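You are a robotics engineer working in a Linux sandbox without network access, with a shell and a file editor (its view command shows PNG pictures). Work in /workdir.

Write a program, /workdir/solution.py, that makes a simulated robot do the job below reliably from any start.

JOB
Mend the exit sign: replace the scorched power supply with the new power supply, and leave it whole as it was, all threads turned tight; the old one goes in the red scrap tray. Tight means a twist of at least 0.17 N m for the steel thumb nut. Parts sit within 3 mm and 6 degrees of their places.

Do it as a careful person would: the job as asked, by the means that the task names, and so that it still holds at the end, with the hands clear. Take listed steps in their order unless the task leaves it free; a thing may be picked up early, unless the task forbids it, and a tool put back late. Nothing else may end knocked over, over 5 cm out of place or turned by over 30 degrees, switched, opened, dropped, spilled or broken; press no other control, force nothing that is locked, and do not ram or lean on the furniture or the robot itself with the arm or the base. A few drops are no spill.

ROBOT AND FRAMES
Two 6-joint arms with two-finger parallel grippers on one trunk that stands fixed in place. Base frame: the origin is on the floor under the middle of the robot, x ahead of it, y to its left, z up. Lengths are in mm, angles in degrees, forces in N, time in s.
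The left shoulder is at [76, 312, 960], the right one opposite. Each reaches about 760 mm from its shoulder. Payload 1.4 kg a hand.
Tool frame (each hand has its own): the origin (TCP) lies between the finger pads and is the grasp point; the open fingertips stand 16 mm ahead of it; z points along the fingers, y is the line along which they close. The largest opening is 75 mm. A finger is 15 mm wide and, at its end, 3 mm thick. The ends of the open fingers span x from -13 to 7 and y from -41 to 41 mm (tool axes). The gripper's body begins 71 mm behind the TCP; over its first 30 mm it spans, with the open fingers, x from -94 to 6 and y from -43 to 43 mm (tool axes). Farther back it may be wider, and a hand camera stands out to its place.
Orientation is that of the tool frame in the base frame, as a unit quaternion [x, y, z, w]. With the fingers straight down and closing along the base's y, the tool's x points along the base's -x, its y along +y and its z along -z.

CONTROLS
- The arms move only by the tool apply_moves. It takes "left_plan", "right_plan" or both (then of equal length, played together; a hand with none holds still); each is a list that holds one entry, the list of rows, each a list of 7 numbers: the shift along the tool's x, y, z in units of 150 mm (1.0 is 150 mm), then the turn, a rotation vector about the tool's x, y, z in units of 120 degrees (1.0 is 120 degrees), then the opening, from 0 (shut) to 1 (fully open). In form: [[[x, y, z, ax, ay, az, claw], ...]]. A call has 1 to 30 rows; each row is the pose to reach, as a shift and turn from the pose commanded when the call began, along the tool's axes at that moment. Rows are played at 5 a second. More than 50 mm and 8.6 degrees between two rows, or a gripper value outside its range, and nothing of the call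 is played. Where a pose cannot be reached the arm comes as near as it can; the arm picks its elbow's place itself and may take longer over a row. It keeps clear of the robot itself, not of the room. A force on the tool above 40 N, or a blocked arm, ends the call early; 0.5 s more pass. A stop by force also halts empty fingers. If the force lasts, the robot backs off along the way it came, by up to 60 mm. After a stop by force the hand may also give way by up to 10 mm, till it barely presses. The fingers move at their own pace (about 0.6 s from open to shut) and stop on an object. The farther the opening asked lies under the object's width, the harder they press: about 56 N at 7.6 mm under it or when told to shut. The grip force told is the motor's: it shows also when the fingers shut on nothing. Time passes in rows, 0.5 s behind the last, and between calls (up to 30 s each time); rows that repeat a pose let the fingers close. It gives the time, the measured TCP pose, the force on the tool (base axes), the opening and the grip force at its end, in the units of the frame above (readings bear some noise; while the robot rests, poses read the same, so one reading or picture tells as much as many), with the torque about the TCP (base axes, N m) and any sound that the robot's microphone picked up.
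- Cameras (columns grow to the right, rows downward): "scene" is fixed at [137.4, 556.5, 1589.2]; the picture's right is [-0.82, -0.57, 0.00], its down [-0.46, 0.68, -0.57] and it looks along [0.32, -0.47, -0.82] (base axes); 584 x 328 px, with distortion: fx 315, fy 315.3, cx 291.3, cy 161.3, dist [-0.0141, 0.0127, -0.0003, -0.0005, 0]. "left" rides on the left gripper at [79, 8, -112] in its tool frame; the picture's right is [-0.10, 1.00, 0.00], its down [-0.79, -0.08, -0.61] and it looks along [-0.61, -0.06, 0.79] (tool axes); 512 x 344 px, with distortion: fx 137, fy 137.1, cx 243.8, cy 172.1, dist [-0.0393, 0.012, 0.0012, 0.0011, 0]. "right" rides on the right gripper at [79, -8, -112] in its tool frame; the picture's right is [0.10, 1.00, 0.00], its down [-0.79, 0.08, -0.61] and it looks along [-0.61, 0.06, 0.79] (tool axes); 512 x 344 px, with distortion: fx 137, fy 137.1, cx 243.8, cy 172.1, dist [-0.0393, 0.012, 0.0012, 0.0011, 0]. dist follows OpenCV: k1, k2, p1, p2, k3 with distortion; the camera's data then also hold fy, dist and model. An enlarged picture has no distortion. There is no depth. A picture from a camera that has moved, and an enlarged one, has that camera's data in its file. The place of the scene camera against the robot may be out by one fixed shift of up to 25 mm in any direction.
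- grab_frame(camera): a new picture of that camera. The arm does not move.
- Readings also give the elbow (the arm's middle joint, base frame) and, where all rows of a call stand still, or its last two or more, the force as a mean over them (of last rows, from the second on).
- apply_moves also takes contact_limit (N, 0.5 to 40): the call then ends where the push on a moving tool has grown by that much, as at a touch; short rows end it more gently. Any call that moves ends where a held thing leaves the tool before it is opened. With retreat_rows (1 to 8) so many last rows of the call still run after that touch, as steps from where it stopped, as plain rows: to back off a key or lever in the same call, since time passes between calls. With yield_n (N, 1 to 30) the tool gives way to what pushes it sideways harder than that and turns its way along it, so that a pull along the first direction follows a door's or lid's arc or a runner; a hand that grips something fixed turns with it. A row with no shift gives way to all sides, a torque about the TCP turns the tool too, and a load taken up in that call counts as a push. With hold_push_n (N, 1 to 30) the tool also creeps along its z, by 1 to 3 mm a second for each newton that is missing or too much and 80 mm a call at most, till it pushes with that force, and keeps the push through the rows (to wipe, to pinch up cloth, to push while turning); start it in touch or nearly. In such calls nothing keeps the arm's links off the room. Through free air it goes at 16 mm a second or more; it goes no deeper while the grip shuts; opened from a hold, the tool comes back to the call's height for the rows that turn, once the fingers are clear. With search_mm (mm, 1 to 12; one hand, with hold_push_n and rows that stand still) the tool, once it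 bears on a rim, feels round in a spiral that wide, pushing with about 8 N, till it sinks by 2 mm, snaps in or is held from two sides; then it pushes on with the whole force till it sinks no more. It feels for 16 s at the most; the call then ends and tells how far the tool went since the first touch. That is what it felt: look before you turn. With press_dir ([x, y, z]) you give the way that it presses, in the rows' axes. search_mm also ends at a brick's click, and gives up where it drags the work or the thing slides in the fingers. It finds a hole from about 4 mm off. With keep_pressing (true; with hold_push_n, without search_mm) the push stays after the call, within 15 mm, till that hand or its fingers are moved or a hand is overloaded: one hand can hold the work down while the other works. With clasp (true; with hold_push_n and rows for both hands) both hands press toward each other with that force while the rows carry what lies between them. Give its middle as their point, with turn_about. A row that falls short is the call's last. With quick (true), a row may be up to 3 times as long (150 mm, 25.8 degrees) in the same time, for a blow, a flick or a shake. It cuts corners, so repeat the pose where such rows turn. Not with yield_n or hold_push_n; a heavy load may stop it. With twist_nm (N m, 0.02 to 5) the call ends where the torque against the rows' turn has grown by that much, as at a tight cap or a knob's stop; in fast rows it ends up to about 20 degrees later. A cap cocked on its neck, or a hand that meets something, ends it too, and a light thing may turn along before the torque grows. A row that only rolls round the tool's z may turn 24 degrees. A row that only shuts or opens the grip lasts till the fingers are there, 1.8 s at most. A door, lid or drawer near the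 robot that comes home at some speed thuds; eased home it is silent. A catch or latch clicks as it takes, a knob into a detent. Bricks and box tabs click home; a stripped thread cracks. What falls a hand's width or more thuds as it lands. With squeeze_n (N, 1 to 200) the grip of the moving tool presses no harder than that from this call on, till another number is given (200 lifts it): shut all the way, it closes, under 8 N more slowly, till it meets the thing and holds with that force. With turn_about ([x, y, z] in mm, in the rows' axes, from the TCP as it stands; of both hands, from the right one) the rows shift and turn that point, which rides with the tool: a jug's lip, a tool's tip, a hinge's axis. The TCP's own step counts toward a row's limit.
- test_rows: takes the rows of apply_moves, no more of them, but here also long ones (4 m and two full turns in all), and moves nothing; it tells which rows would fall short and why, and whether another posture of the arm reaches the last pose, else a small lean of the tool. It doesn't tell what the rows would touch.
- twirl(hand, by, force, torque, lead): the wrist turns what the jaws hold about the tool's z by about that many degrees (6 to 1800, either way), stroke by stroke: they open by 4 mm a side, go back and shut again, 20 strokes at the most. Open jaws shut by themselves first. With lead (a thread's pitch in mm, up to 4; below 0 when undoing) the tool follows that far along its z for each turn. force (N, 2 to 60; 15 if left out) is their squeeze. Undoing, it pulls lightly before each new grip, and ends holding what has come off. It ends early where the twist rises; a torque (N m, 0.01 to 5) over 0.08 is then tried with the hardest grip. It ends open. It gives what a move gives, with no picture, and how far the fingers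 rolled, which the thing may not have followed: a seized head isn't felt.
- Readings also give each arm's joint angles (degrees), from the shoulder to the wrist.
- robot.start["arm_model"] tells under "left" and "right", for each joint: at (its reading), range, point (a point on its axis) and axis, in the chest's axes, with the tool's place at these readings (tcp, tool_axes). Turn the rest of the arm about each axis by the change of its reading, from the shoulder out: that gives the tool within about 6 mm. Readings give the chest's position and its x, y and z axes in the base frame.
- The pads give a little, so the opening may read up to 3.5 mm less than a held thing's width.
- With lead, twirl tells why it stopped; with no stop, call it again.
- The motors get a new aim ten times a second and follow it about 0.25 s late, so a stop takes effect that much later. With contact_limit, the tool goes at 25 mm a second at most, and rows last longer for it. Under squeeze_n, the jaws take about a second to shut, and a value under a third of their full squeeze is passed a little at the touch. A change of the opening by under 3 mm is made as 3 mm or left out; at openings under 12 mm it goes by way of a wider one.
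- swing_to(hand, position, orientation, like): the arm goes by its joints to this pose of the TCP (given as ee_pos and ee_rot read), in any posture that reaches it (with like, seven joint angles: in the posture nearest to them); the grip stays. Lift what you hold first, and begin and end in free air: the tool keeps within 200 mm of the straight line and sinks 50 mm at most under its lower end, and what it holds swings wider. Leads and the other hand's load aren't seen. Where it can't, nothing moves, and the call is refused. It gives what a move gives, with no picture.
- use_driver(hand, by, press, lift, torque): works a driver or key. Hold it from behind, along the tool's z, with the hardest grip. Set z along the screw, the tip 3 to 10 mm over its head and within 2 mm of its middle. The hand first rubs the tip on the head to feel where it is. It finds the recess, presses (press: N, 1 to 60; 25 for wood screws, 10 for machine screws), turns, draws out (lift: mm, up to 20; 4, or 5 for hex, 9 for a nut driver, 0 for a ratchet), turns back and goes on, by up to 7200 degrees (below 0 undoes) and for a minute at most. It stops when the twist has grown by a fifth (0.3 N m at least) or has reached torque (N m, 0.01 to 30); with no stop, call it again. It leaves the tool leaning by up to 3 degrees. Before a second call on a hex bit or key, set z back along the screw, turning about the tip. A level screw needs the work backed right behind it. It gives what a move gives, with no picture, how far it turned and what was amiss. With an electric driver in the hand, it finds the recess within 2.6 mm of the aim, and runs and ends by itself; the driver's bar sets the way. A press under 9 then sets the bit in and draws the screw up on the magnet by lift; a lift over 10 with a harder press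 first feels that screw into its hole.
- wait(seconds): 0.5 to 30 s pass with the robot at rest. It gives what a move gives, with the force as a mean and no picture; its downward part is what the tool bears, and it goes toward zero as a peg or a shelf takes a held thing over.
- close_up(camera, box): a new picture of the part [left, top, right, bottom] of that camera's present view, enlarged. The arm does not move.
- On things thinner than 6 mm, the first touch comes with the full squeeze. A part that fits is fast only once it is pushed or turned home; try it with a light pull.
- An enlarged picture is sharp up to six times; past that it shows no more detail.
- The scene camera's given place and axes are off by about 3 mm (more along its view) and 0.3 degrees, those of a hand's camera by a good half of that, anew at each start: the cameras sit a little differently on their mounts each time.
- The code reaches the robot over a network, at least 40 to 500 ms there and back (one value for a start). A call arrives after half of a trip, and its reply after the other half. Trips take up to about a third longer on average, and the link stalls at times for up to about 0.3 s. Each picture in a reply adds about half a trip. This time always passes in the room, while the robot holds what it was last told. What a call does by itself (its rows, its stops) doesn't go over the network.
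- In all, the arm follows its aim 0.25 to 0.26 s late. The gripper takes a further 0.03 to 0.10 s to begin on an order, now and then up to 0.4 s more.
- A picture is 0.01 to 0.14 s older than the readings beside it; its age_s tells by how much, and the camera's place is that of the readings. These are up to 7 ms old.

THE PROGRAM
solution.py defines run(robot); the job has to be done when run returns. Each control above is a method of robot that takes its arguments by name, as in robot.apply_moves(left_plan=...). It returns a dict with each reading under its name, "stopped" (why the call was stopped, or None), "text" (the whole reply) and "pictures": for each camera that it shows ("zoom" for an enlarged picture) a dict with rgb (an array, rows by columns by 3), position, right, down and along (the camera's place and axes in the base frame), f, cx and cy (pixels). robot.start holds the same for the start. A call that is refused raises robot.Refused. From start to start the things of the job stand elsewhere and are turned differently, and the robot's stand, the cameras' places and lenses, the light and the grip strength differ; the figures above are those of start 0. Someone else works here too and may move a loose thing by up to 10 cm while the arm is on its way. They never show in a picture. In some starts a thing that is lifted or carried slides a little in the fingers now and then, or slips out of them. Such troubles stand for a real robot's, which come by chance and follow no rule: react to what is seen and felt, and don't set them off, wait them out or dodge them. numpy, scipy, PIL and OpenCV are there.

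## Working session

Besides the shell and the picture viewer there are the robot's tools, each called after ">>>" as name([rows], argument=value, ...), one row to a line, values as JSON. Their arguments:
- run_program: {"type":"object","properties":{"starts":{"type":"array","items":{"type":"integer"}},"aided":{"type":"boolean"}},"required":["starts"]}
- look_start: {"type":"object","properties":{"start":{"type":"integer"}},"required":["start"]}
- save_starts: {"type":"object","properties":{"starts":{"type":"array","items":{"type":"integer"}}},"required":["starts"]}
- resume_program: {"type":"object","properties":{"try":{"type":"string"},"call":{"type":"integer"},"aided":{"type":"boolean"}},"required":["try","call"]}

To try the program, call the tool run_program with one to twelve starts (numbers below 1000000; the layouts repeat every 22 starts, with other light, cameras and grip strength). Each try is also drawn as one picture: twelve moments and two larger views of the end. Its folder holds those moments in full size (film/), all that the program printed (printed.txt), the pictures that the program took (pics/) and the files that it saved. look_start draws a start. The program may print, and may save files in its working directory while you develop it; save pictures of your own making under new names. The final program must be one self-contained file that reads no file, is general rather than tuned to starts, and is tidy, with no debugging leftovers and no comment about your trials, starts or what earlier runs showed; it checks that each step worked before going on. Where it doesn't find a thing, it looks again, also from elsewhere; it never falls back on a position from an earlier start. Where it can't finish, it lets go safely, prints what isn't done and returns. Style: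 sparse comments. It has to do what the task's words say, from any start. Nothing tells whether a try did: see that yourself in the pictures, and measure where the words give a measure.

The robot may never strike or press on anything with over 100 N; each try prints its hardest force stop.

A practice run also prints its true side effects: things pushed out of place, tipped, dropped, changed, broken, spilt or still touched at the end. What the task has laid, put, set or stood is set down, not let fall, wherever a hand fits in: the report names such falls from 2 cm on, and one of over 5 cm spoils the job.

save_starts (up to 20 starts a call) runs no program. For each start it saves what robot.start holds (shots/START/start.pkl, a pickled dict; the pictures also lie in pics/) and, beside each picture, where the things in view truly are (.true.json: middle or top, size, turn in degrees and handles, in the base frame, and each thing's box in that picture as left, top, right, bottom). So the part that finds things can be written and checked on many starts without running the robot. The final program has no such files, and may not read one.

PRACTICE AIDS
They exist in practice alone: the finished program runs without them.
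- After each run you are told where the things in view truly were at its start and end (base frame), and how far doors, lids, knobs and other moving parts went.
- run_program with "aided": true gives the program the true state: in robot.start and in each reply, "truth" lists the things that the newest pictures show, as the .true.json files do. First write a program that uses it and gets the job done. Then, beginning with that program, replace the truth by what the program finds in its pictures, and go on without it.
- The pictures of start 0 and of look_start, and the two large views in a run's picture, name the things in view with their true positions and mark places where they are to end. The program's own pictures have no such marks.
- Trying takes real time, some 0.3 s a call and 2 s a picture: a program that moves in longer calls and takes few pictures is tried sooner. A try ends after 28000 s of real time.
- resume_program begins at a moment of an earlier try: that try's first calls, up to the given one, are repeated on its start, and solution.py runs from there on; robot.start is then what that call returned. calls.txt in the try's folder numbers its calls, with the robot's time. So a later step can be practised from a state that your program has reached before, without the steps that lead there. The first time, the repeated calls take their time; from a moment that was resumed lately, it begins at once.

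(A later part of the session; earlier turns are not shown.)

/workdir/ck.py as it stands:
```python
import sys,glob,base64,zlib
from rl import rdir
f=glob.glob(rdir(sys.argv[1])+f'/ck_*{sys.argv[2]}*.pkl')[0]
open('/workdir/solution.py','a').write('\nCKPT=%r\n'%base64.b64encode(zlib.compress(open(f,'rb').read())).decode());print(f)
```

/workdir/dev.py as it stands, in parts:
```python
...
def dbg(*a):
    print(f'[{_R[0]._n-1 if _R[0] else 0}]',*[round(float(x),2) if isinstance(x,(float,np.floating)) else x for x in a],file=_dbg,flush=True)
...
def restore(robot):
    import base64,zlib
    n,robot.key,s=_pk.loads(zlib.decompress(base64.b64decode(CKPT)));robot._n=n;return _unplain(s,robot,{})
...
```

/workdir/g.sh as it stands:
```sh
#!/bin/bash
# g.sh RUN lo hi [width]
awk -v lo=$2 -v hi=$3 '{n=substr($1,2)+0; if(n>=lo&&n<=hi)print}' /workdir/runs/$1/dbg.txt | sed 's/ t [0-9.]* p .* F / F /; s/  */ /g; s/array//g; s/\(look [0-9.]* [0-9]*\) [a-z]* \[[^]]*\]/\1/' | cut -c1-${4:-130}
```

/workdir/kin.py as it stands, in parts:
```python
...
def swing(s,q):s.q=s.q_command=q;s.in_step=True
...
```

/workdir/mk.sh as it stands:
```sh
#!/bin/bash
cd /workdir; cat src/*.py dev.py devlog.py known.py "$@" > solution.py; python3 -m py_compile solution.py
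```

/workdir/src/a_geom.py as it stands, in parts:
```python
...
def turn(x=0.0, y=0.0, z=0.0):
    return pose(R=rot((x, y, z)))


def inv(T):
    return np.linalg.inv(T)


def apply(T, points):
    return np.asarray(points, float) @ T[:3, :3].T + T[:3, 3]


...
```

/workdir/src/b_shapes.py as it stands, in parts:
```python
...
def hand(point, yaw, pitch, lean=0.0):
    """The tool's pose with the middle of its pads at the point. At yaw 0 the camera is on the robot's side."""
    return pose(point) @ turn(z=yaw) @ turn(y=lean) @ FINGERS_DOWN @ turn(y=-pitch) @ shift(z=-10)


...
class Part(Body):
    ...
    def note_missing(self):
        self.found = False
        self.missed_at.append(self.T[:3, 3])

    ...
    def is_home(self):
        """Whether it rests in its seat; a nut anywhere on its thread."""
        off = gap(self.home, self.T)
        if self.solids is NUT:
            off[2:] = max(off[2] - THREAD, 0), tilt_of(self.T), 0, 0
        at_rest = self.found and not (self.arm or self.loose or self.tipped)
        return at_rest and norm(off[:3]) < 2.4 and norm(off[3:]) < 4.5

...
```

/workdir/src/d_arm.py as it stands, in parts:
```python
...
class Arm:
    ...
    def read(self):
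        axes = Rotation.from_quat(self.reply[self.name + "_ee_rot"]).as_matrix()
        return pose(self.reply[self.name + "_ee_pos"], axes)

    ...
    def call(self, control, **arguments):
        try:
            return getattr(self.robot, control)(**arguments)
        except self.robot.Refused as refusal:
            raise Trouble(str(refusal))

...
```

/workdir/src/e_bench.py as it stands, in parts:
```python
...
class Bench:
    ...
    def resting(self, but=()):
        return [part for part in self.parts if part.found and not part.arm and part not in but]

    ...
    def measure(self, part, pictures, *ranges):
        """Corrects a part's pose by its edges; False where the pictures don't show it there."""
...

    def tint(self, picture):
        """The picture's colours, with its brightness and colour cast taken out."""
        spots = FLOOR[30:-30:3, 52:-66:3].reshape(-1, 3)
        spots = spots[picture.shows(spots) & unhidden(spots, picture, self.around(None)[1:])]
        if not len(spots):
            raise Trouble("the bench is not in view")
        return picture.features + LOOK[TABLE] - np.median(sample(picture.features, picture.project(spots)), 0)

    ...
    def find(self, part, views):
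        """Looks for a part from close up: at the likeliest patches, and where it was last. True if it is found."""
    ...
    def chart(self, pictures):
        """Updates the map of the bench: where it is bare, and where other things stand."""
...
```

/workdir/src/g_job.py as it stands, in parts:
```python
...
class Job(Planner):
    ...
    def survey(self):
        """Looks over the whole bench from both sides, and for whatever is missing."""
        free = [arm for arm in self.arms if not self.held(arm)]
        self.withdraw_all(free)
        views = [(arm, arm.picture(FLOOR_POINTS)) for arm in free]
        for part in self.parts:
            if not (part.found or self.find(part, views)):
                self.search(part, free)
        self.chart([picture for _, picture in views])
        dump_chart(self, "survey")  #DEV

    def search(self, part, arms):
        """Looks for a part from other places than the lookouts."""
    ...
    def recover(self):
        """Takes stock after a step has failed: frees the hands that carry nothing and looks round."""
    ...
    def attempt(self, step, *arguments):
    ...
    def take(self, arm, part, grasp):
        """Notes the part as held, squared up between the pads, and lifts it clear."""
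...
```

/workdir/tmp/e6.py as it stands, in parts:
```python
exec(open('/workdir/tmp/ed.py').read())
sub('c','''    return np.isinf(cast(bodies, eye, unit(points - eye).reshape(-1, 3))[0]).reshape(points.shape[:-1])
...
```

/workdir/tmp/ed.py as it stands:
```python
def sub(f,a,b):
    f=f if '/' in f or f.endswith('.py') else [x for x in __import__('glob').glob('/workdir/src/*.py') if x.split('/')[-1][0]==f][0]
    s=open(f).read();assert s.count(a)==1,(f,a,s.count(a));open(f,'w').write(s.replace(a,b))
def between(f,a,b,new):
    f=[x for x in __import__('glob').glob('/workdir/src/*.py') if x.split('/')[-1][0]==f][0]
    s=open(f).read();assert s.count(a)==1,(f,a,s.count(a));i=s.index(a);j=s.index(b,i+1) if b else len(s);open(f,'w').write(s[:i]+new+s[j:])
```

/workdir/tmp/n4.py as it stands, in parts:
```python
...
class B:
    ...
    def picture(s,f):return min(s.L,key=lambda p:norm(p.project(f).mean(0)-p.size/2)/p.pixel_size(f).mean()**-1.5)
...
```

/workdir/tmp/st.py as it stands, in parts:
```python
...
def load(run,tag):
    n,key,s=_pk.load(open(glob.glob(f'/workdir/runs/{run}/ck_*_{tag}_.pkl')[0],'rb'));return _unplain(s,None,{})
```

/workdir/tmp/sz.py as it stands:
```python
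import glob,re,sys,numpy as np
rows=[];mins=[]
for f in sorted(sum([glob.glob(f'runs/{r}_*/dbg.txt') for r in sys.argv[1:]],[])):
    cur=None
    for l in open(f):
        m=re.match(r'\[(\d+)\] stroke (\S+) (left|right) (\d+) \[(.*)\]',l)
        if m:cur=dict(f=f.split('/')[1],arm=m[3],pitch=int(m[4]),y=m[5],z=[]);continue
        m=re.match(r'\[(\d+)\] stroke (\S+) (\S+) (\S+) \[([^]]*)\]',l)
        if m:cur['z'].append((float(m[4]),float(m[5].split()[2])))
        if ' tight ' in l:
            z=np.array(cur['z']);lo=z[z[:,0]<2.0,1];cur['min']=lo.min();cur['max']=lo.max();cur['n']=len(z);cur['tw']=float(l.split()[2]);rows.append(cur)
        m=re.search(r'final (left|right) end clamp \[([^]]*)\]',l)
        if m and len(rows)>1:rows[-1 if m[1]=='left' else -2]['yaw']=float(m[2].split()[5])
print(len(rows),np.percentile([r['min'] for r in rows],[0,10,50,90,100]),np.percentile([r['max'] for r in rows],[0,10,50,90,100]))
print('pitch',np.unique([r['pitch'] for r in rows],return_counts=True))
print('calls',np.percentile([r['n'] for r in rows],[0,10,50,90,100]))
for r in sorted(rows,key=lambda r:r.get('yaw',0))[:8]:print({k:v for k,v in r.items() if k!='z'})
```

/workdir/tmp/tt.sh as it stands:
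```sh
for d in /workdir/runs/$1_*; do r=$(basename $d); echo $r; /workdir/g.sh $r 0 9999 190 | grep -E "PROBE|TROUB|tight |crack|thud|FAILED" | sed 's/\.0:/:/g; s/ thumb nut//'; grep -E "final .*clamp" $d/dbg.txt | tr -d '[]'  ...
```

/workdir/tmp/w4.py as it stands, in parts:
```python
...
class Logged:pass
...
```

>>> run_program(starts=[853434,156382,138,155], aided=true)

```text
start 853434: the program ran to its end; ended at 814 s after 303 calls; force stops 0; side effects: none; picture: runs/074_start853434/film.png
truly, at the start (base frame, mm): green sign hood middle [483.0, 133.0, 783.0], turned -83.0 degrees; black end clamp middle [468.0, 260.0, 786.0], turned -83.0 degrees; black end clamp middle [498.0, 6.0, 786.0], turned 97.0 degrees; new power supply middle [383.0, 400.0, 751.0], turned -77.0 degrees; steel thumb nut middle [467.0, 266.0, 814.0], turned -83.0 degrees; steel thumb nut middle [499.0, 0.0, 814.0], turned -83.0 degrees; scrap tray top [473.0, -147.0, 743.0], turned -111.0 degrees; blue plug lead middle [313.0, 548.0, 742.0]; red scrap tray middle [473.0, -147.0, 754.0], turned -111.0 degrees; blue barrel plug middle [403.0, 526.0, 746.0], turned -83.0 degrees; red plug lead middle [299.0, 663.0, 742.0]; blue barrel plug middle [395.0, 591.0, 746.0], turned -83.0 degrees; red barrel plug middle [389.0, 640.0, 746.0], turned -83.0 degrees; red barrel plug middle [381.0, 706.0, 746.0], turned -83.0 degrees; exit sign leaflet middle [616.0, 147.0, 888.0], turned -81.0 degrees
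truly, at the end (base frame, mm): green sign hood middle [460.0, -316.0, 757.0], turned -177.0 degrees; black end clamp middle [478.0, 428.0, 760.0], turned -69.0 degrees; black end clamp middle [438.0, -58.0, 760.0], turned -4.0 degrees; new power supply middle [383.0, 400.0, 751.0], turned -77.0 degrees; steel thumb nut middle [472.0, 362.0, 747.0], turned 178.0 degrees; steel thumb nut middle [463.0, -58.0, 747.0], turned -42.0 degrees; scorched power supply middle [322.0, -20.0, 751.0], turned -68.0 degrees; scrap tray top [478.0, -230.0, 743.0], turned -87.0 degrees; red scrap tray middle [478.0, -230.0, 754.0], turned -87.0 degrees; exit sign leaflet middle [616.0, 147.0, 888.0], turned -81.0 degrees; blue barrel plug middle [403.0, 526.0, 746.0], turned -83.0 degrees; blue plug lead middle [313.0, 548.0, 742.0]
put the scorched supply in the tray the scrap tray is not where it was

start 156382: the program ran to its end; ended at 1629 s after 548 calls; force stops 0; side effects: none; picture: runs/074_start156382/film.png
truly, at the start (base frame, mm): green sign hood middle [528.0, 33.0, 793.0], turned -95.0 degrees; black end clamp middle [539.0, 160.0, 795.0], turned -95.0 degrees; black end clamp middle [516.0, -95.0, 795.0], turned 85.0 degrees; new power supply middle [444.0, 377.0, 761.0], turned -14.0 degrees; steel thumb nut middle [539.0, 166.0, 823.0], turned -95.0 degrees; steel thumb nut middle [516.0, -101.0, 823.0], turned -95.0 degrees; scrap tray top [492.0, -290.0, 753.0], turned -64.0 degrees; blue plug lead middle [446.0, 474.0, 752.0]; red plug lead middle [456.0, 589.0, 752.0]; red scrap tray middle [492.0, -290.0, 764.0], turned -64.0 degrees; blue barrel plug middle [530.0, 434.0, 756.0], turned -95.0 degrees; blue barrel plug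 middle [535.0, 499.0, 756.0], turned -95.0 degrees; red barrel plug middle [540.0, 548.0, 756.0], turned -95.0 degrees; red barrel plug middle [545.0, 614.0, 756.0], turned -95.0 degrees; exit sign leaflet middle [672.0, 31.0, 898.0], turned -92.0 degrees
truly, at the end (base frame, mm): green sign hood middle [528.0, 33.0, 793.0], turned -95.0 degrees; black end clamp middle [538.0, 161.0, 795.0], turned -95.0 degrees; black end clamp middle [516.0, -95.0, 795.0], turned 85.0 degrees; new power supply middle [528.0, 33.0, 782.0], turned -95.0 degrees; steel thumb nut middle [539.0, 166.0, 823.0], turned -169.0 degrees; steel thumb nut middle [516.0, -101.0, 823.0], turned -83.0 degrees; scorched power supply middle [489.0, -289.0, 765.0], turned -138.0 degrees; scrap tray top [492.0, -290.0, 753.0], turned -64.0 degrees; exit sign leaflet middle [672.0, 31.0, 898.0], turned -92.0 degrees; blue barrel plug middle [530.0, 434.0, 756.0], turned -95.0 degrees; red scrap tray middle [492.0, -290.0, 764.0], turned -64.0 degrees; blue plug lead middle [446.0, 474.0, 752.0]; blue barrel plug middle [535.0, 499.0, 756.0], turned -95.0 degrees; red barrel plug middle [540.0, 548.0, 756.0], turned -95.0 degrees; red plug lead middle [456.0, 589.0, 752.0]
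done

start 138: the program ran to its end; ended at 1343 s after 464 calls; force stops 0; side effects: none; picture: runs/074_start138/film.png
truly, at the start (base frame, mm): green sign hood middle [528.0, 33.0, 788.0], turned -95.0 degrees; black end clamp middle [539.0, 160.0, 791.0], turned -95.0 degrees; black end clamp middle [516.0, -95.0, 791.0], turned 85.0 degrees; new power supply middle [444.0, 377.0, 756.0], turned -14.0 degrees; steel thumb nut middle [539.0, 166.0, 819.0], turned -95.0 degrees; steel thumb nut middle [516.0, -101.0, 819.0], turned -95.0 degrees; scrap tray top [492.0, -290.0, 748.0], turned -64.0 degrees; blue plug lead middle [446.0, 474.0, 748.0]; red plug lead middle [456.0, 589.0, 748.0]; red scrap tray middle [492.0, -290.0, 759.0], turned -64.0 degrees; blue barrel plug middle [530.0, 434.0, 751.0], turned -95.0 degrees; blue barrel plug middle [535.0, 499.0, 751.0], turned -95.0 degrees; red barrel plug middle [540.0, 548.0, 751.0], turned -95.0 degrees; red barrel plug middle [545.0, 614.0, 751.0], turned -95.0 degrees; exit sign leaflet middle [672.0, 31.0, 894.0], turned -92.0 degrees
truly, at the end (base frame, mm): green sign hood middle [528.0, 32.0, 788.0], turned -95.0 degrees; black end clamp middle [539.0, 160.0, 791.0], turned -95.0 degrees; black end clamp middle [516.0, -95.0, 791.0], turned 85.0 degrees; new power supply middle [528.0, 33.0, 778.0], turned -95.0 degrees; steel thumb nut middle [539.0, 166.0, 819.0], turned -170.0 degrees; steel thumb nut middle [516.0, -101.0, 819.0], turned -76.0 degrees; scorched power supply middle [490.0, -290.0, 760.0], turned -139.0 degrees; scrap tray top [492.0, -290.0, 748.0], turned -64.0 degrees; exit sign leaflet middle [672.0, 31.0, 894.0], turned -92.0 degrees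; blue barrel plug middle [530.0, 434.0, 751.0], turned -95.0 degrees; red scrap tray middle [492.0, -290.0, 759.0], turned -64.0 degrees; blue plug lead middle [446.0, 474.0, 748.0]; blue barrel plug middle [535.0, 499.0, 751.0], turned -95.0 degrees; red barrel plug middle [540.0, 548.0, 751.0], turned -95.0 degrees; red plug lead middle [456.0, 589.0, 748.0]
done

start 155: the program ran to its end; ended at 1356 s after 484 calls; force stops 0; side effects: none; picture: runs/074_start155/film.png
truly, at the start (base frame, mm): green sign hood middle [512.0, 46.0, 777.0], turned -83.0 degrees; black end clamp middle [497.0, 173.0, 780.0], turned -83.0 degrees; black end clamp middle [527.0, -81.0, 780.0], turned 97.0 degrees; new power supply middle [372.0, 361.0, 745.0], turned -148.0 degrees; steel thumb nut middle [496.0, 179.0, 808.0], turned -83.0 degrees; steel thumb nut middle [528.0, -87.0, 808.0], turned -83.0 degrees; scrap tray top [457.0, -273.0, 737.0], turned -62.0 degrees; blue plug lead middle [342.0, 462.0, 736.0]; red plug lead middle [328.0, 576.0, 736.0]; blue barrel plug middle [424.0, 505.0, 740.0], turned -83.0 degrees; blue barrel plug middle [432.0, 439.0, 740.0], turned -83.0 degrees; red barrel plug middle [419.0, 553.0, 740.0], turned -83.0 degrees; red barrel plug middle [411.0, 619.0, 740.0], turned -83.0 degrees; red scrap tray middle [457.0, -273.0, 748.0], turned -62.0 degrees; exit sign leaflet middle [658.0, 46.0, 882.0], turned -82.0 degrees
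truly, at the end (base frame, mm): green sign hood middle [512.0, 46.0, 777.0], turned -83.0 degrees; black end clamp middle [496.0, 174.0, 780.0], turned -83.0 degrees; black end clamp middle [527.0, -82.0, 780.0], turned 97.0 degrees; new power supply middle [512.0, 46.0, 766.0], turned -83.0 degrees; steel thumb nut middle [496.0, 179.0, 808.0], turned -145.0 degrees; steel thumb nut middle [528.0, -87.0, 808.0], turned -43.0 degrees; scorched power supply middle [454.0, -274.0, 749.0], turned -121.0 degrees; scrap tray top [457.0, -273.0, 737.0], turned -62.0 degrees; exit sign leaflet middle [658.0, 46.0, 882.0], turned -82.0 degrees; blue barrel plug middle [432.0, 439.0, 740.0], turned -83.0 degrees; red scrap tray middle [457.0, -273.0, 748.0], turned -62.0 degrees; blue plug lead middle [342.0, 462.0, 736.0]; blue barrel plug middle [424.0, 505.0, 740.0], turned -83.0 degrees; red barrel plug middle [419.0, 553.0, 740.0], turned -83.0 degrees; red plug lead middle [328.0, 576.0, 736.0]
done
```

```bash
cd /workdir && bash tmp/tt.sh 074; python3 tmp/sz.py 074 | head -3; grep " sag " runs/074_start853434/dbg.txt | awk '{printf "%.1f/%.1f ", $3,$4}'
```

```text
074_start138
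[308] tight 0.28 [0.46, 0.35, -0.02, 0.5, 0.04, 0.36] 35.4
[405] tight 0.29 [0.1, 0.12, 0.44, 0.49, 0.14, 0.48] 34.6
[439] PROBE right 0:0.06 1:-0.23 7:-0.41 14:-0.23 22:-0.16 29:-0.08 37:-0.04 44:-0.07 50:-0.09 57:-0.04 65:-0.04
[464] PROBE left 3:-0.4 10:-0.33 18:-0.22 25:-0.11 33:-0.08 40:-0.06 47:-0.04 54:-0.09 61:-0.03 69:-0.09 76:-0.04
clamp 0.24 clamp -0.26 dev -2.74 2.06 lead -3.0 1.41
074_start155
[324] TROUBLE stopped in row 6 (right hand): the held thing left the tool; the commanded pose is now the measured one
[346] tight 0.28 [0.36, 0.35, 0.0, 0.48, 0.04, 0.47] 45.7
[431] tight 0.28 [0.0, 0.14, 0.42, 0.31, 0.28, 0.53] 46.1
[465] PROBE right 3:-0.48 10:-0.38 18:-0.31 25:-0.21 33:-0.02 41:-0.11 48:-0.08 55:-0.09 62:-0.05 69:-0.06 77:-0.07
[484] PROBE left 2:-0.47 9:-0.3 17:-0.26 25:-0.09 33:-0.04 40:-0.03 47:-0.01 55:-0.02 62:-0.04 69:-0.03 77:-0.03
clamp -0.11 clamp -0.52 dev -3.81 1.79 lead -3.0 5.0
074_start156382
[308] TROUBLE stopped in row 6 (right hand): the held thing left the tool; the commanded pose is now the measured one
[328] tight 0.28 [0.09, 0.47, 0.23, 0.38, 0.22, 0.27] 31.5
[405] TROUBLE stopped in row 4 (left hand): the held thing left the tool; the commanded pose is now the measured one
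[420] TROUBLE stopped in row 6 (left hand): the held thing left the tool; the commanded pose is now the measured one
[437] TROUBLE stopped in row 6 (left hand): the held thing left the tool; the commanded pose is now the measured one
[453] TROUBLE stopped in row 2 (left hand): the held thing left the tool; the commanded pose is now the measured one
[469] TROUBLE stopped in row 1 (left hand): the held thing left the tool; the commanded pose is now the measured one
[490] tight 0.25 [0.08, 0.45, -0.01, 0.52, 0.04, 0.44] 41.0
[525] PROBE right 1:-0.18 1:-0.01 1:-0.12 4:-0.42 11:-0.24 19:-0.15 27:-0.08 35:-0.03 41:-0.04 49:-0.07 56:-0.08
[548] PROBE left 0:0.07 0:-0.42 7:-0.42 14:-0.31 22:-0.25 30:-0.04 37:-0.07 44:-0.05 52:-0.05 58:-0.06 66:-0.05
clamp 0.95 clamp -0.28 dev -1.73 1.79 lead -3.0 
074_start853434
[144] TROUBLE stopped in row 5 (left hand): the held thing left the tool; the commanded pose is now the measured one
[181] TROUBLE the scrap tray is not where it was
[206] TROUBLE the place for the scorched supply is not free
[215] TROUBLE the place for the scorched supply is not free
[225] TROUBLE the place for the scorched supply is not free
[234] TROUBLE the place for the scorched supply is not free
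[259] TROUBLE the scrap tray is not where it was
[274] TROUBLE the scrap tray is not where it was
[295] TROUBLE the scrap tray is not where it was
[295] FAILED put the scorched supply in the tray the scrap tray is not where it was
dev -6.48 1.9 lead -1.22 5.0
6 [-1.72  -1.58  -1.07  -0.205 -0.15 ] [-0.69  0.02  0.96  1.1   1.15]
pitch (array([20]), array([6]))
calls [ 6.   6.  24.5 45.5 46. ]
0.0/-0.1 -0.1/0.3 -0.1/-0.1 -0.5/0.8 -0.7/0.5 -1.2/1.0 -0.5/-1.4 -0.2/-0.6 -0.6/0.7 -0.6/0.0 -1.1/1.0 -0.6/-0.9 -0.9/0.5 -1.1/0.4 -0.6/1.2 -0.1/-0.9 1.2/-2.6 1.8/-1.2 1.1/1.3 3.0/-3.8 2.4/1.3 3.6/-2.4 3.4/0.4 4.2/-1.7 4.9/-1.5 4.0/1.9 3.6/0.7 5.0/-6.5 
```

```bash
cd /workdir && python3 - <<'EOF'
import pickle
for r,lo,hi in(('074_start156382',400,406),('074_start156382',417,421),('074_start156382',434,438),('074_start156382',450,454),('074_start156382',466,470),('074_start155',319,325)):
  f=open(f'/workdir/runs/{r}/log.pkl','rb');print()
  while True:
    try:n,name,kw,d=pickle.load(f)
    except EOFError:break
    h='left' if '382' in r else 'right'
    if lo<=n<=hi and name!='close_up':print(n,len(kw.get(h+'_plan',[[]])[0]),d.get(h+'_width'),d.get(h+'_grasp_force'),d.get(h+'_ee_pos'),d.get(h+'_contact_force'),d[h+'_wrist_torque'][2],(d.get('stopped') or '')[:16])
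EOF
```

```text
400 6 22.4 30.1 [536.9, 167.3, 837.7] [3.7, -2.2, 0.8] 0.13 
401 6 22.4 31.0 [538.2, 168.3, 837.2] [3.7, -2.1, 1.0] 0.44 
402 6 23.9 39.1 [541.1, 168.4, 836.9] [2.8, -0.8, 1.5] 0.25 
403 6 22.0 28.9 [543.6, 167.3, 836.4] [-4.4, 1.6, -1.0] 0.21 
404 6 22.8 46.9 [546.2, 165.1, 836.6] [-0.9, -1.0, 0.3] 0.39 
405 6 0.0 1.9 [554.5, 153.9, 843.0] [0.2, -0.8, -0.2] -0.02 stopped in row 4
406 0 0.0 1.4 [554.4, 153.8, 842.9] [-0.5, -0.3, -0.7] -0.02 

417 7 46.0 0.0 [542.8, 165.4, 837.1] [-0.5, 0.6, 1.2] 0.0 
419 24 46.0 0.0 [538.0, 165.6, 838.1] [-6.2, 1.8, -0.2] 0.02 
420 6 0.0 40.6 [549.3, 175.6, 840.6] [-2.4, 1.1, -1.0] -0.03 stopped in row 6
421 0 0.0 40.8 [549.3, 175.7, 840.8] [0.0, 0.6, -0.5] -0.02 

434 24 46.0 0.1 [537.1, 165.0, 838.4] [-4.4, 1.4, 0.1] 0.0 
435 6 23.9 44.3 [539.1, 168.4, 837.4] [3.8, -1.7, 1.0] 0.28 
436 6 22.0 35.1 [541.4, 168.4, 837.3] [5.9, -2.0, 0.5] 0.15 
437 6 0.0 37.8 [554.3, 165.7, 841.5] [-1.8, 0.6, -0.3] 0.0 stopped in row 6
438 0 0.0 38.0 [557.5, 165.4, 842.5] [0.0, -0.9, -0.1] -0.01 

451 24 46.0 0.1 [537.6, 165.2, 837.1] [-4.2, 2.1, -0.9] -0.03 
452 6 23.2 42.4 [540.4, 168.6, 837.7] [-1.0, 0.3, -0.9] 0.28 
453 6 0.0 14.8 [549.5, 174.2, 841.0] [-1.8, 2.2, -1.3] 0.02 stopped in row 2
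454 0 0.0 14.9 [551.2, 175.7, 841.6] [1.2, -0.4, 0.0] -0.01 

467 24 46.0 0.1 [537.7, 165.1, 838.1] [-2.3, 1.2, 0.1] -0.03 
468 6 23.2 42.6 [540.5, 168.8, 837.5] [4.3, -1.7, 1.9] 0.14 
469 6 0.0 21.3 [551.2, 176.3, 841.0] [1.0, 0.5, 0.7] 0.02 stopped in row 1
470 0 0.0 21.8 [551.1, 176.1, 841.0] [-0.3, 0.5, -0.4] 0.01 

319 5 22.1 40.8 [528.4, -79.9, 826.8] [-4.5, -4.0, 0.2] 0.09 
320 25 36.0 0.0 [528.4, -83.1, 827.4] [-6.1, -2.2, -1.3] -0.01 
321 6 22.4 28.8 [528.8, -78.9, 828.9] [4.1, 1.1, 1.5] 0.02 
322 5 22.1 41.0 [528.9, -79.3, 829.2] [1.4, 0.2, -0.3] 0.11 
323 6 22.4 41.0 [529.2, -78.6, 829.9] [5.4, -0.1, -1.1] 0.5 
324 6 0.0 0.4 [539.8, -74.3, 835.1] [1.5, -0.9, 0.1] 0.07 stopped in row 6
325 0 0.0 0.1 [542.9, -74.2, 835.7] [-0.1, -0.5, -0.5] 0.0 
```

```bash
cd /workdir && ./g.sh 074_start853434 134 216 175 | grep -vE "look|route|arrived|label|rivals|fingers" | head -60
```

```text
[134] down [-0.45 -1.43 0.69 -0.16 0.28 -0.06] F [-0.4, 0.7, 4.2] T [0.08, 0.0, 0.04] w 41.5 35.5 
[136] fit81 left end clamp 0.95 115 [ 0.81 0.25 0.49 0.03 0.08 -0.38]
[136] CKPT s5_
[136] DONE take off the left end clamp cpu 36.65 time 499.4
[136] plan hood 2.91 22 [('left', ([-13., -0., 33.]), 20, ([ -72., -102.]), 0, -90)]
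[139] fit83 hood 0.96 225 [ 0.32 -0.01 -0.26 0.05 -0.09 0. ]
[141] fit85 hood 0.93 257 [ 0.31 0.02 -0.24 0.15 -0.09 -0.02]
[141] reach hood [ 1.02 0.01 -0.37]
[144] !! apply_moves None stopped in row 5 (left hand): the held thing left the tool; the commanded pose is now the measured one None
[144] TROUBLE stopped in row 5 (left hand): the held thing left the tool; the commanded pose is now the measured one
[154] find hood [(0.92, (0, 0, 0), 90, ([-3., -2., 30., 0., -0., -0.]))] [([-3.3, -2.6, 48.0], -1, 2)]
[155] plan hood 13.83 22 [('right', ([56., -0., 32.]), 35, ([396., -78.]), -105, -15)]
[159] fit104 hood 0.99 215 [-5.43 -2.16 4.19 0.55 -1.52 -1.18]
[161] fit107 hood 1.0 191 [ 1. 0.12 -0.04 -0.12 0.04 -0.05]
[161] reach hood [ 0.1 -0.41 -0.95]
[166] fit110 hood 0.98 159 [-0.11 0.23 0.14 -0.12 0.05 0.29]
[167] down [ 1.38 2.89 0.75 0.73 -0.44 -0.01] F [-2.4, 1.5, 7.9] T [-0.14, 0.18, 0.02] w 55.6 26.4 
[169] fit113 hood 0.94 180 [-0.04 1.24 0.54 -0.05 -0.02 -0.02]
[169] CKPT s6_
[169] DONE take off the hood cpu 41.89 time 560.2
[169] plan scorched supply 8.31 22 [('left', ([-24., -0., 26.]), 25, ([272., -53.]), 33, -57)]
[172] fit115 scorched supply 1.0 51 [-0.05 0.05 -0. 0.08 -0.31 0.04]
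[174] fit117 scorched supply 0.98 45 [0.07 0.06 0.05 0. 0.06 0.15]
[174] reach scorched supply [0.1 0.63 1.11]
[177] !! apply_moves pop None None
[179] fit123 scorched supply 0.36 11 [-1.76 -1.07 -3.9 -5.34 8.5 0.02]
[180] fit131 scrap tray 0.09 3 [-2.42 12.42 -0.01 0. -0. -0.54]
[181] fit133 scrap tray 0.08 4 [-2.26 12.49 -0.01 -0. -0. -0.64]
[181] TROUBLE the scrap tray is not where it was
[186] find scrap tray [(0.38, (0, 0, 0), 218, ([348., -70., 36., 10., -10., -7.]))] [([359.9, -47.5, 15.0], -4, 0)]
[187] find scrap tray [(0.3, (0, 0, 0), 305, ([348., -68., 38., 19., -1., -2.]))] [([359.9, -47.5, 15.0], -4, 0)]
[194] find scrap tray [(0.55, (0, 0, 0), 397, ([351., -69., 40., -6., 18., 168.]))] [([359.9, -47.5, 15.0], -4, 0)]
[195] find scrap tray [(0.31, (0, 0, 0), 482, ([-500., -41., -0., -0., 0., 0.]))] [([359.9, -47.5, 15.0], -4, 0)]
[196] find scrap tray [(0.0, (0, 0, 0), 570, ([280., -43., 0., -0., 0., 85.]))] [([359.9, -47.5, 15.0], -4, 0)]
[200] find scrap tray [(0.9, (0, 0, 0), 578, ([357., -61., 20., -0., -0., 86.]))] [([359.9, -47.5, 15.0], -4, 0)]
[201] plan scorched supply 18.21 22 [('left', ([-25., -0., 22.]), 25, ([ 204., -126.]), 105, 15), ('right', ([-13., -0., 26.]), 20, ([357., -61.]), 11, -79)]
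[204] fit592 scorched supply 0.8 34 [ 0.28 -2.32 -2.63 -0.86 1.25 -0.66]
[205] down [ 2.15 3.87 22.98 1.88 -0.15 0.01] F [-2.6, 1.9, 8.2] T [0.27, -0.13, 0.04] w 23.3 32.3 
[206] TROUBLE the place for the scorched supply is not free
[210] plan scorched supply 21.82 22 [('left', ([-23., 0., 24.]), 26, ([216., -6.]), 75, -14), ('right', ([-1., -0., 26.]), 5, ([359., -37.]), 161, 71)]
[213] fit598 scorched supply 0.85 21 [ 0.43 -0.24 -1.11 -1.53 -0.88 0.42]
[214] down [ 8.53 10.19 19.21 2.82 -1.93 0.06] F [-0.1, 0.4, 5.1] T [0.03, -0.15, 0.07] w 23.1 32.5 
[215] TROUBLE the place for the scorched supply is not free
```

View /workdir/runs/074_start853434/film.png

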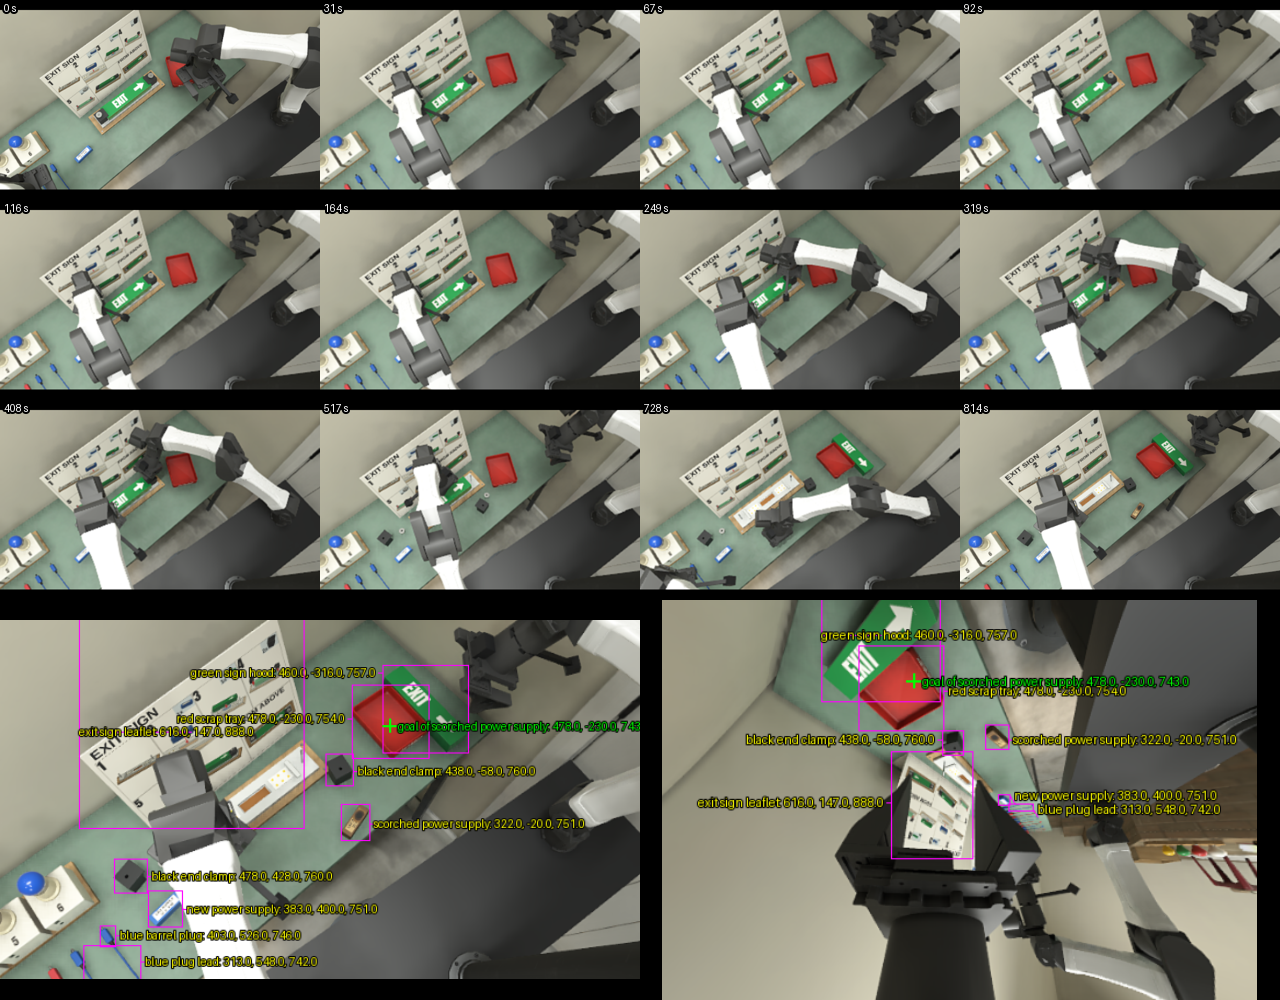

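```bash
cd /workdir && python3 - <<'EOF'
import pickle
f=open('/workdir/runs/074_start853434/log.pkl','rb');last=None
while True:
    try:n,name,kw,d=pickle.load(f)
    except EOFError:break
    c=[(t['name'][-4:],t['centre'],t['yaw']) for t in d.get('truth',[]) if t['name'] in('green sign hood','red scrap tray')]
    if 164<=n<=184 and (c!=last or name=='apply_moves'):print(n,name,d.get('time'),c,d.get('left_ee_pos'),d.get('right_ee_pos'))
    last=c
EOF
cat src/c_vision.py | sed -n 95,202p
```

```text
164 apply_moves 551.1 [('hood', [458.0, -192.0, 864.0], -168.0), ('tray', [473.0, -147.0, 754.0], -111.0)] [310.9, 357.3, 1026.0] [405.9, -201.4, 888.1]
165 apply_moves 554.3 [('hood', [444.0, -268.0, 789.0], 172.0), ('tray', [473.0, -147.0, 754.0], -111.0)] [310.9, 357.3, 1026.0] [389.5, -258.2, 809.0]
167 apply_moves 557.6 [('hood', [455.0, -269.0, 757.0], 172.0), ('tray', [473.0, -147.0, 754.0], -111.0)] [310.9, 357.3, 1026.0] [399.0, -260.1, 775.0]
168 apply_moves 560.2 [('hood', [455.0, -269.0, 757.0], 172.0), ('tray', [473.0, -147.0, 754.0], -111.0)] [310.9, 357.3, 1026.0] [401.1, -260.5, 818.6]
170 apply_moves 565.0 [('hood', [455.0, -269.0, 757.0], 172.0), ('tray', [473.0, -147.0, 754.0], -111.0)] [310.9, 357.3, 1026.0] [334.8, -256.9, 1037.6]
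171 apply_moves 571.2 [('hood', [455.0, -269.0, 757.0], 172.0), ('tray', [473.0, -147.0, 754.0], -111.0)] [480.0, 159.2, 818.3] [334.8, -256.9, 1037.6]
173 apply_moves 573.6 [('hood', [455.0, -269.0, 757.0], 172.0), ('tray', [473.0, -147.0, 754.0], -111.0)] [478.5, 157.3, 783.4] [334.8, -256.9, 1037.6]
175 apply_moves 575.4 [('hood', [455.0, -269.0, 757.0], 172.0), ('tray', [473.0, -147.0, 754.0], -111.0)] [479.0, 157.8, 781.1] [334.8, -256.9, 1037.6]
176 apply_moves 577.2 [('hood', [455.0, -269.0, 757.0], 172.0), ('tray', [473.0, -147.0, 754.0], -111.0)] [478.2, 158.0, 782.2] [334.8, -256.9, 1037.6]
177 apply_moves 580.1 [('hood', [455.0, -269.0, 757.0], 172.0), ('tray', [473.0, -147.0, 754.0], -111.0)] [479.1, 158.0, 817.6] [334.8, -256.9, 1037.6]
178 apply_moves 586.3 [('hood', [460.0, -316.0, 757.0], -177.0), ('tray', [478.0, -230.0, 754.0], -87.0)] [446.5, -116.5, 800.7] [334.8, -256.9, 1037.6]
        points, outs, inner, facing = (column[shown] for column in columns)
        uv = picture.project(points)
        along = unit(picture.project(points + 0.1 * np.cross(outs, unit(points - eye))) - uv)
        normal = along[:, ::-1] * (1, -1)
        across = (normal * (picture.project(points + 0.1 * outs) - uv)).sum(1)
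        normal *= np.sign(across)[:, None]
        pixel = 0.1 / np.maximum(np.abs(across), 1e-3)

        offsets = np.array([-3.5, -1.0, 1.2, 4.0])[:, None] * pixel + np.array([0, 0, 0.3, 0.3])[:, None]
        depth, surface = cast(bodies + others, eye, unit(points + offsets[..., None] * outs - eye).reshape(-1, 3))
        depth, surface = depth.reshape(4, -1) - norm(points - eye), surface.reshape(4, -1)
        inner, surface = (s - s % 2 * np.isin(s // 2, TOP_LIKE_SIDES) for s in (inner, surface))
        outer = surface[2]
        step = LOOK[outer // 2] - LOOK[inner // 2]
        weights = step / (SPREAD[outer // 2] ** 2 + SPREAD[inner // 2] ** 2)
        contrast = (weights * step).sum(1)
        sure = contrast > 2.5
        keep = ((surface[0] == inner) & (surface[1] == inner) & (outer != inner) & (surface[3] == outer)
                & (depth[1] > -6 - 8 * pixel) & ((depth[2] > -2 - 4 * pixel) | (inner // 2 == outer // 2))
                & (sure | (reach <= 6)))
        self.points, self.normal, self.sure = points[keep], normal[keep], sure[keep]
        self.weights = weights[keep] / np.maximum(contrast[keep], 1e-6)[:, None]
        self.inner, self.outer = inner[keep], outer[keep]  #DEV
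        # A face seen at a grazing angle may glare and lose its colour.
        self.glaring = (facing[keep] < 0.4) & (reach <= 6)
        self.search(uv[keep], reach)

    def profile(self, image, uv, offsets):
        line = uv[:, None] + offsets[:, None] * self.normal[:, None]
        along = self.normal[:, None, ::-1] * (1, -1)
        return sum(sample(image, line + k * along) for k in (-1.3, 0, 1.3)) / 3

    def search(self, uv, reach):
        level = self.profile(self.picture.features, uv, np.arange(-reach - 3, reach + 4))
        change = (level[:, 3:-1] + level[:, 4:] - level[:, 1:-3] - level[:, :-4]) / 2
        step = (change * self.weights[:, None]).sum(-1)
        self.sure &= ~self.glaring | (step.max(1) > 0.2)
        step = np.where(self.sure[:, None], step, norm(change / (0.9, 0.45, 0.6)))
        peak = (step[:, 1:-1] >= step[:, :-2]) & (step[:, 1:-1] >= step[:, 2:]) & (step[:, 1:-1] > 0.16)
        t = np.arange(-reach, reach + 1)
        score = np.where(peak, np.minimum(step[:, 1:-1], 0.5) * (1 - 0.5 * np.abs(t) / reach), 0)
        uv = uv + t[score.argmax(1), None] * self.normal
        fine = np.arange(-3, 3.01, 0.5)
        for _ in range(2):
            rgb = self.profile(self.picture.rgb, uv, fine)
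            # The edge lies where the inner colour fades just as the outer one comes in.
            ends = np.stack([rgb[:, :3].mean(1), rgb[:, -3:].mean(1)], 1)
            gram = ends @ ends.transpose(0, 2, 1)
            gram += 0.04 * gram.mean((1, 2), keepdims=True) + np.eye(2)
            rates = np.linalg.solve(gram, ends @ np.diff(rgb, axis=1).transpose(0, 2, 1))
            slope = np.maximum(-rates[:, 0], 0) * np.maximum(rates[:, 1], 0)
            uv = uv + ((slope @ (fine[1:] - 0.25)) / (slope.sum(1) + 1e-6))[:, None] * self.normal
        self.uv, self.found = uv, score.max(1) > 0

    def errors(self, D, pivot):
        """Pixel errors after the motion D, and their slopes for a further motion in the pivot's axes."""
        points = apply(D, self.points)
        at = self.picture.project(points)
        pull = np.stack([((self.picture.project(points + 0.01 * axis) - at) * self.normal).sum(1) / 0.01
                         for axis in pivot[:3, :3].T], 1)
        twist = np.radians(np.cross(apply(inv(pivot), points), pull))
        return ((self.uv - at) * self.normal).sum(1), np.hstack([pull, twist])


class Fit:
    """The motion D that lays the bodies' edges on those in the pictures. spread limits it, in the pivot's axes."""

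    def __init__(self, pictures, bodies, pivot, spread, within, others=(), carried=()):
        self.id = logfit(locals())  #DEV
        spread = np.asarray(spread, float)
        self.D, self.share, self.count, self.sought, self.covariance = np.eye(4), 0.0, 0, 1, np.diag(spread ** 2)
        widest = np.clip(within / min(picture.pixel_size(pivot[:3, 3]) for picture in pictures), 5, 40)
        for reach in np.geomspace(widest, 2, int(np.log(widest / 2) * 2) + 2).round().astype(int):
            around = list(others) + [body.moved(self.D) for body in carried]
            edges = [Edges(picture, [body.moved(self.D) for body in bodies], around, reach) for picture in pictures]
            found, sure = np.concatenate([e.found for e in edges]), np.concatenate([e.sure for e in edges])
            if len(found) < 8:
                if reach > 6:
                    continue
                return
            begin = inv(self.D)
            for scale in np.geomspace(max(reach * 0.6, 0.8), max(reach * 0.15, 0.5), 5):
                at = self.D @ pivot
                error, J = (np.concatenate(column) for column in zip(*[e.errors(self.D @ begin, at) for e in edges]))
                weight = found * np.where(sure, 1, 0.6) / (1 + (error / scale) ** 2) ** 2 / (2 * scale) ** 2
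                H = (J.T * weight) @ J + np.diag(spread ** -2.0)
                pulled = (J.T * weight) @ error - as_vector(inv(pivot) @ at) / spread ** 2
                self.D = as_pose(as_vector(at @ as_pose(np.linalg.solve(H, pulled)) @ inv(pivot)))
        good = found & (np.abs(error) < 1.2)
        self.count, self.sought = int(good.sum()), len(good)
        self.share = np.average(good, weights=np.where(sure, 1, 0.25))
        axes = np.kron(np.eye(2), at[:3, :3])
        self.covariance = axes @ np.linalg.inv(H) @ axes.T
        self.debug = edges, self.D @ begin, good, error  #DEV


def best_fit(pictures, bodies, pivot, ranges, others, carried=()):
    """Tries ever wider ranges (spread, within, and a motion to begin with), and keeps a later fit if clearly better."""
    best = None
    for spread, within, *begin in ranges:
        D = begin[0] if begin else np.eye(4)
        fit = Fit(pictures, [body.moved(D) for body in bodies], pivot, spread, within, others, carried)
        fit.D = fit.D @ D
        if best is None or fit.share > best.share + 0.07:
            best = fit
        if best.share > (0.78 if begin else 0.88):
            break
    return best
```

```bash
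cd /workdir && python3 - <<'EOF'
exec(open('tmp/ed.py').read())
sub('g','''        for part in self.parts:
            if not (part.found or self.find(part, views)):
                self.search(part, free)
        self.chart(''','''        unseen = [part for part in self.resting() if not (part.is_home() or self.still_there(part, free))]
        for part in unseen:
            part.found = False
        missing = [part for part in self.parts if not (part.found or self.find(part, views))]
        # What shows neither at its place nor elsewhere is taken to be hidden, till a hand goes for it.
        for part in unseen:
            part.found = True
        for part in missing:
            if not part.found:
                self.search(part, free)
        self.chart(''')
sub('e','''    def tint(self, picture):
''','''    def still_there(self, part, arms):
        pictures = (arm.picture(apply(part.T, part.points * 1.4)) for arm in arms)
        return any(self.measure(part, [picture], ((3, 3, 0.3, 0.3, 0.3, 3), 6)) for picture in pictures)

    def tint(self, picture):
''')
EOF
cat rl.py; sed -n 53,58p dev.py; ls runs/074_start853434 | grep ck; cat > ex15.py <<'EOF'
def run(robot):
    robot=Logged(robot);J=restore(robot);J.failed_holds=[];a=J.arms[0]
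    for b in J.arms:b.take(b.call('wait',seconds=.5));b.swing(b.q);b.correction=np.eye(4)
    a.opening=0;J.old.arm=a;J.old.place=inv(turn(z=-90)@hand((0,-20,16.5),0,25))
    J.tray.note_missing()
    try:
        J.recover();J.attempt(J.scrap,J.old);dbg('DONE scrap')
        for p in(J.new,J.hood):J.attempt(J.put_in,p);dbg('DONE',p.name)
        print('done')
    except Trouble as e:print(e)
EOF
./mk.sh ex15.py; python3 ck.py 74_853434 s6
```

```text
import pickle,numpy as np,glob,json
from PIL import Image
from scipy.spatial.transform import Rotation as Rot
np.set_printoptions(precision=2,suppress=True,linewidth=200)
def rdir(n): n=str(n).split("_"); return glob.glob(f"/workdir/runs/{int(n[0]):03d}_"+("start"+n[1] if len(n)>1 else "*"))[0]
def load(n):
    f=open(rdir(n)+'/log.pkl','rb');L=[]
    while True:
        try:L.append(pickle.load(f))
        except EOFError:return L
def pic(fn):
    p=json.load(open(fn[:-4]+'.json'))
    for k in('position','right','down','along','dist'):
        if k in p:p[k]=np.array(p[k],float)
    p['rgb']=np.array(Image.open(fn).convert('RGB'));return p
def ckpt(tag,state):
    _pk.dump((_R[0]._n,_R[0].key,_plain(state,{})),open(f'ck_{_R[0]._n-1}_{tag}.pkl','wb'));dbg('CKPT',tag)
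def restore(robot):
    import base64,zlib
    n,robot.key,s=_pk.loads(zlib.decompress(base64.b64decode(CKPT)));robot._n=n;return _unplain(s,robot,{})
def dump_chart(B,tag):
ck_113_s3_.pkl
ck_124_s4_.pkl
ck_136_s5_.pkl
ck_169_s6_.pkl
ck_20_s1_.pkl
ck_63_s2_.pkl
/workdir/runs/074_start853434/ck_169_s6_.pkl
```

>>> resume_program(try="074_start853434", call=178, aided=true)

```text
start 853434: the program ran to its end; ended at 1282 s after 412 calls; force stops 0; side effects: none; picture: runs/075_start853434/film.png
truly, at the start (base frame, mm): green sign hood middle [483.0, 133.0, 783.0], turned -83.0 degrees; black end clamp middle [468.0, 260.0, 786.0], turned -83.0 degrees; black end clamp middle [498.0, 6.0, 786.0], turned 97.0 degrees; new power supply middle [383.0, 400.0, 751.0], turned -77.0 degrees; steel thumb nut middle [467.0, 266.0, 814.0], turned -83.0 degrees; steel thumb nut middle [499.0, 0.0, 814.0], turned -83.0 degrees; scrap tray top [473.0, -147.0, 743.0], turned -111.0 degrees; blue plug lead middle [313.0, 548.0, 742.0]; red scrap tray middle [473.0, -147.0, 754.0], turned -111.0 degrees; blue barrel plug middle [403.0, 526.0, 746.0], turned -83.0 degrees; red plug lead middle [299.0, 663.0, 742.0]; blue barrel plug middle [395.0, 591.0, 746.0], turned -83.0 degrees; red barrel plug middle [389.0, 640.0, 746.0], turned -83.0 degrees; red barrel plug middle [381.0, 706.0, 746.0], turned -83.0 degrees; exit sign leaflet middle [616.0, 147.0, 888.0], turned -81.0 degrees
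truly, at the end (base frame, mm): green sign hood middle [460.0, -317.0, 757.0], turned -177.0 degrees; black end clamp middle [478.0, 428.0, 760.0], turned -69.0 degrees; black end clamp middle [376.0, -3.0, 760.0], turned -46.0 degrees; new power supply middle [483.0, 133.0, 772.0], turned -83.0 degrees; steel thumb nut middle [408.0, -22.0, 747.0], turned -72.0 degrees; scorched power supply middle [475.0, -229.0, 755.0], turned -131.0 degrees; scrap tray top [478.0, -230.0, 743.0], turned -87.0 degrees; red scrap tray middle [478.0, -230.0, 754.0], turned -87.0 degrees; exit sign leaflet middle [616.0, 147.0, 888.0], turned -81.0 degrees; blue barrel plug middle [403.0, 526.0, 746.0], turned -83.0 degrees; blue plug lead middle [313.0, 548.0, 742.0]
there is no way to move the hood
```

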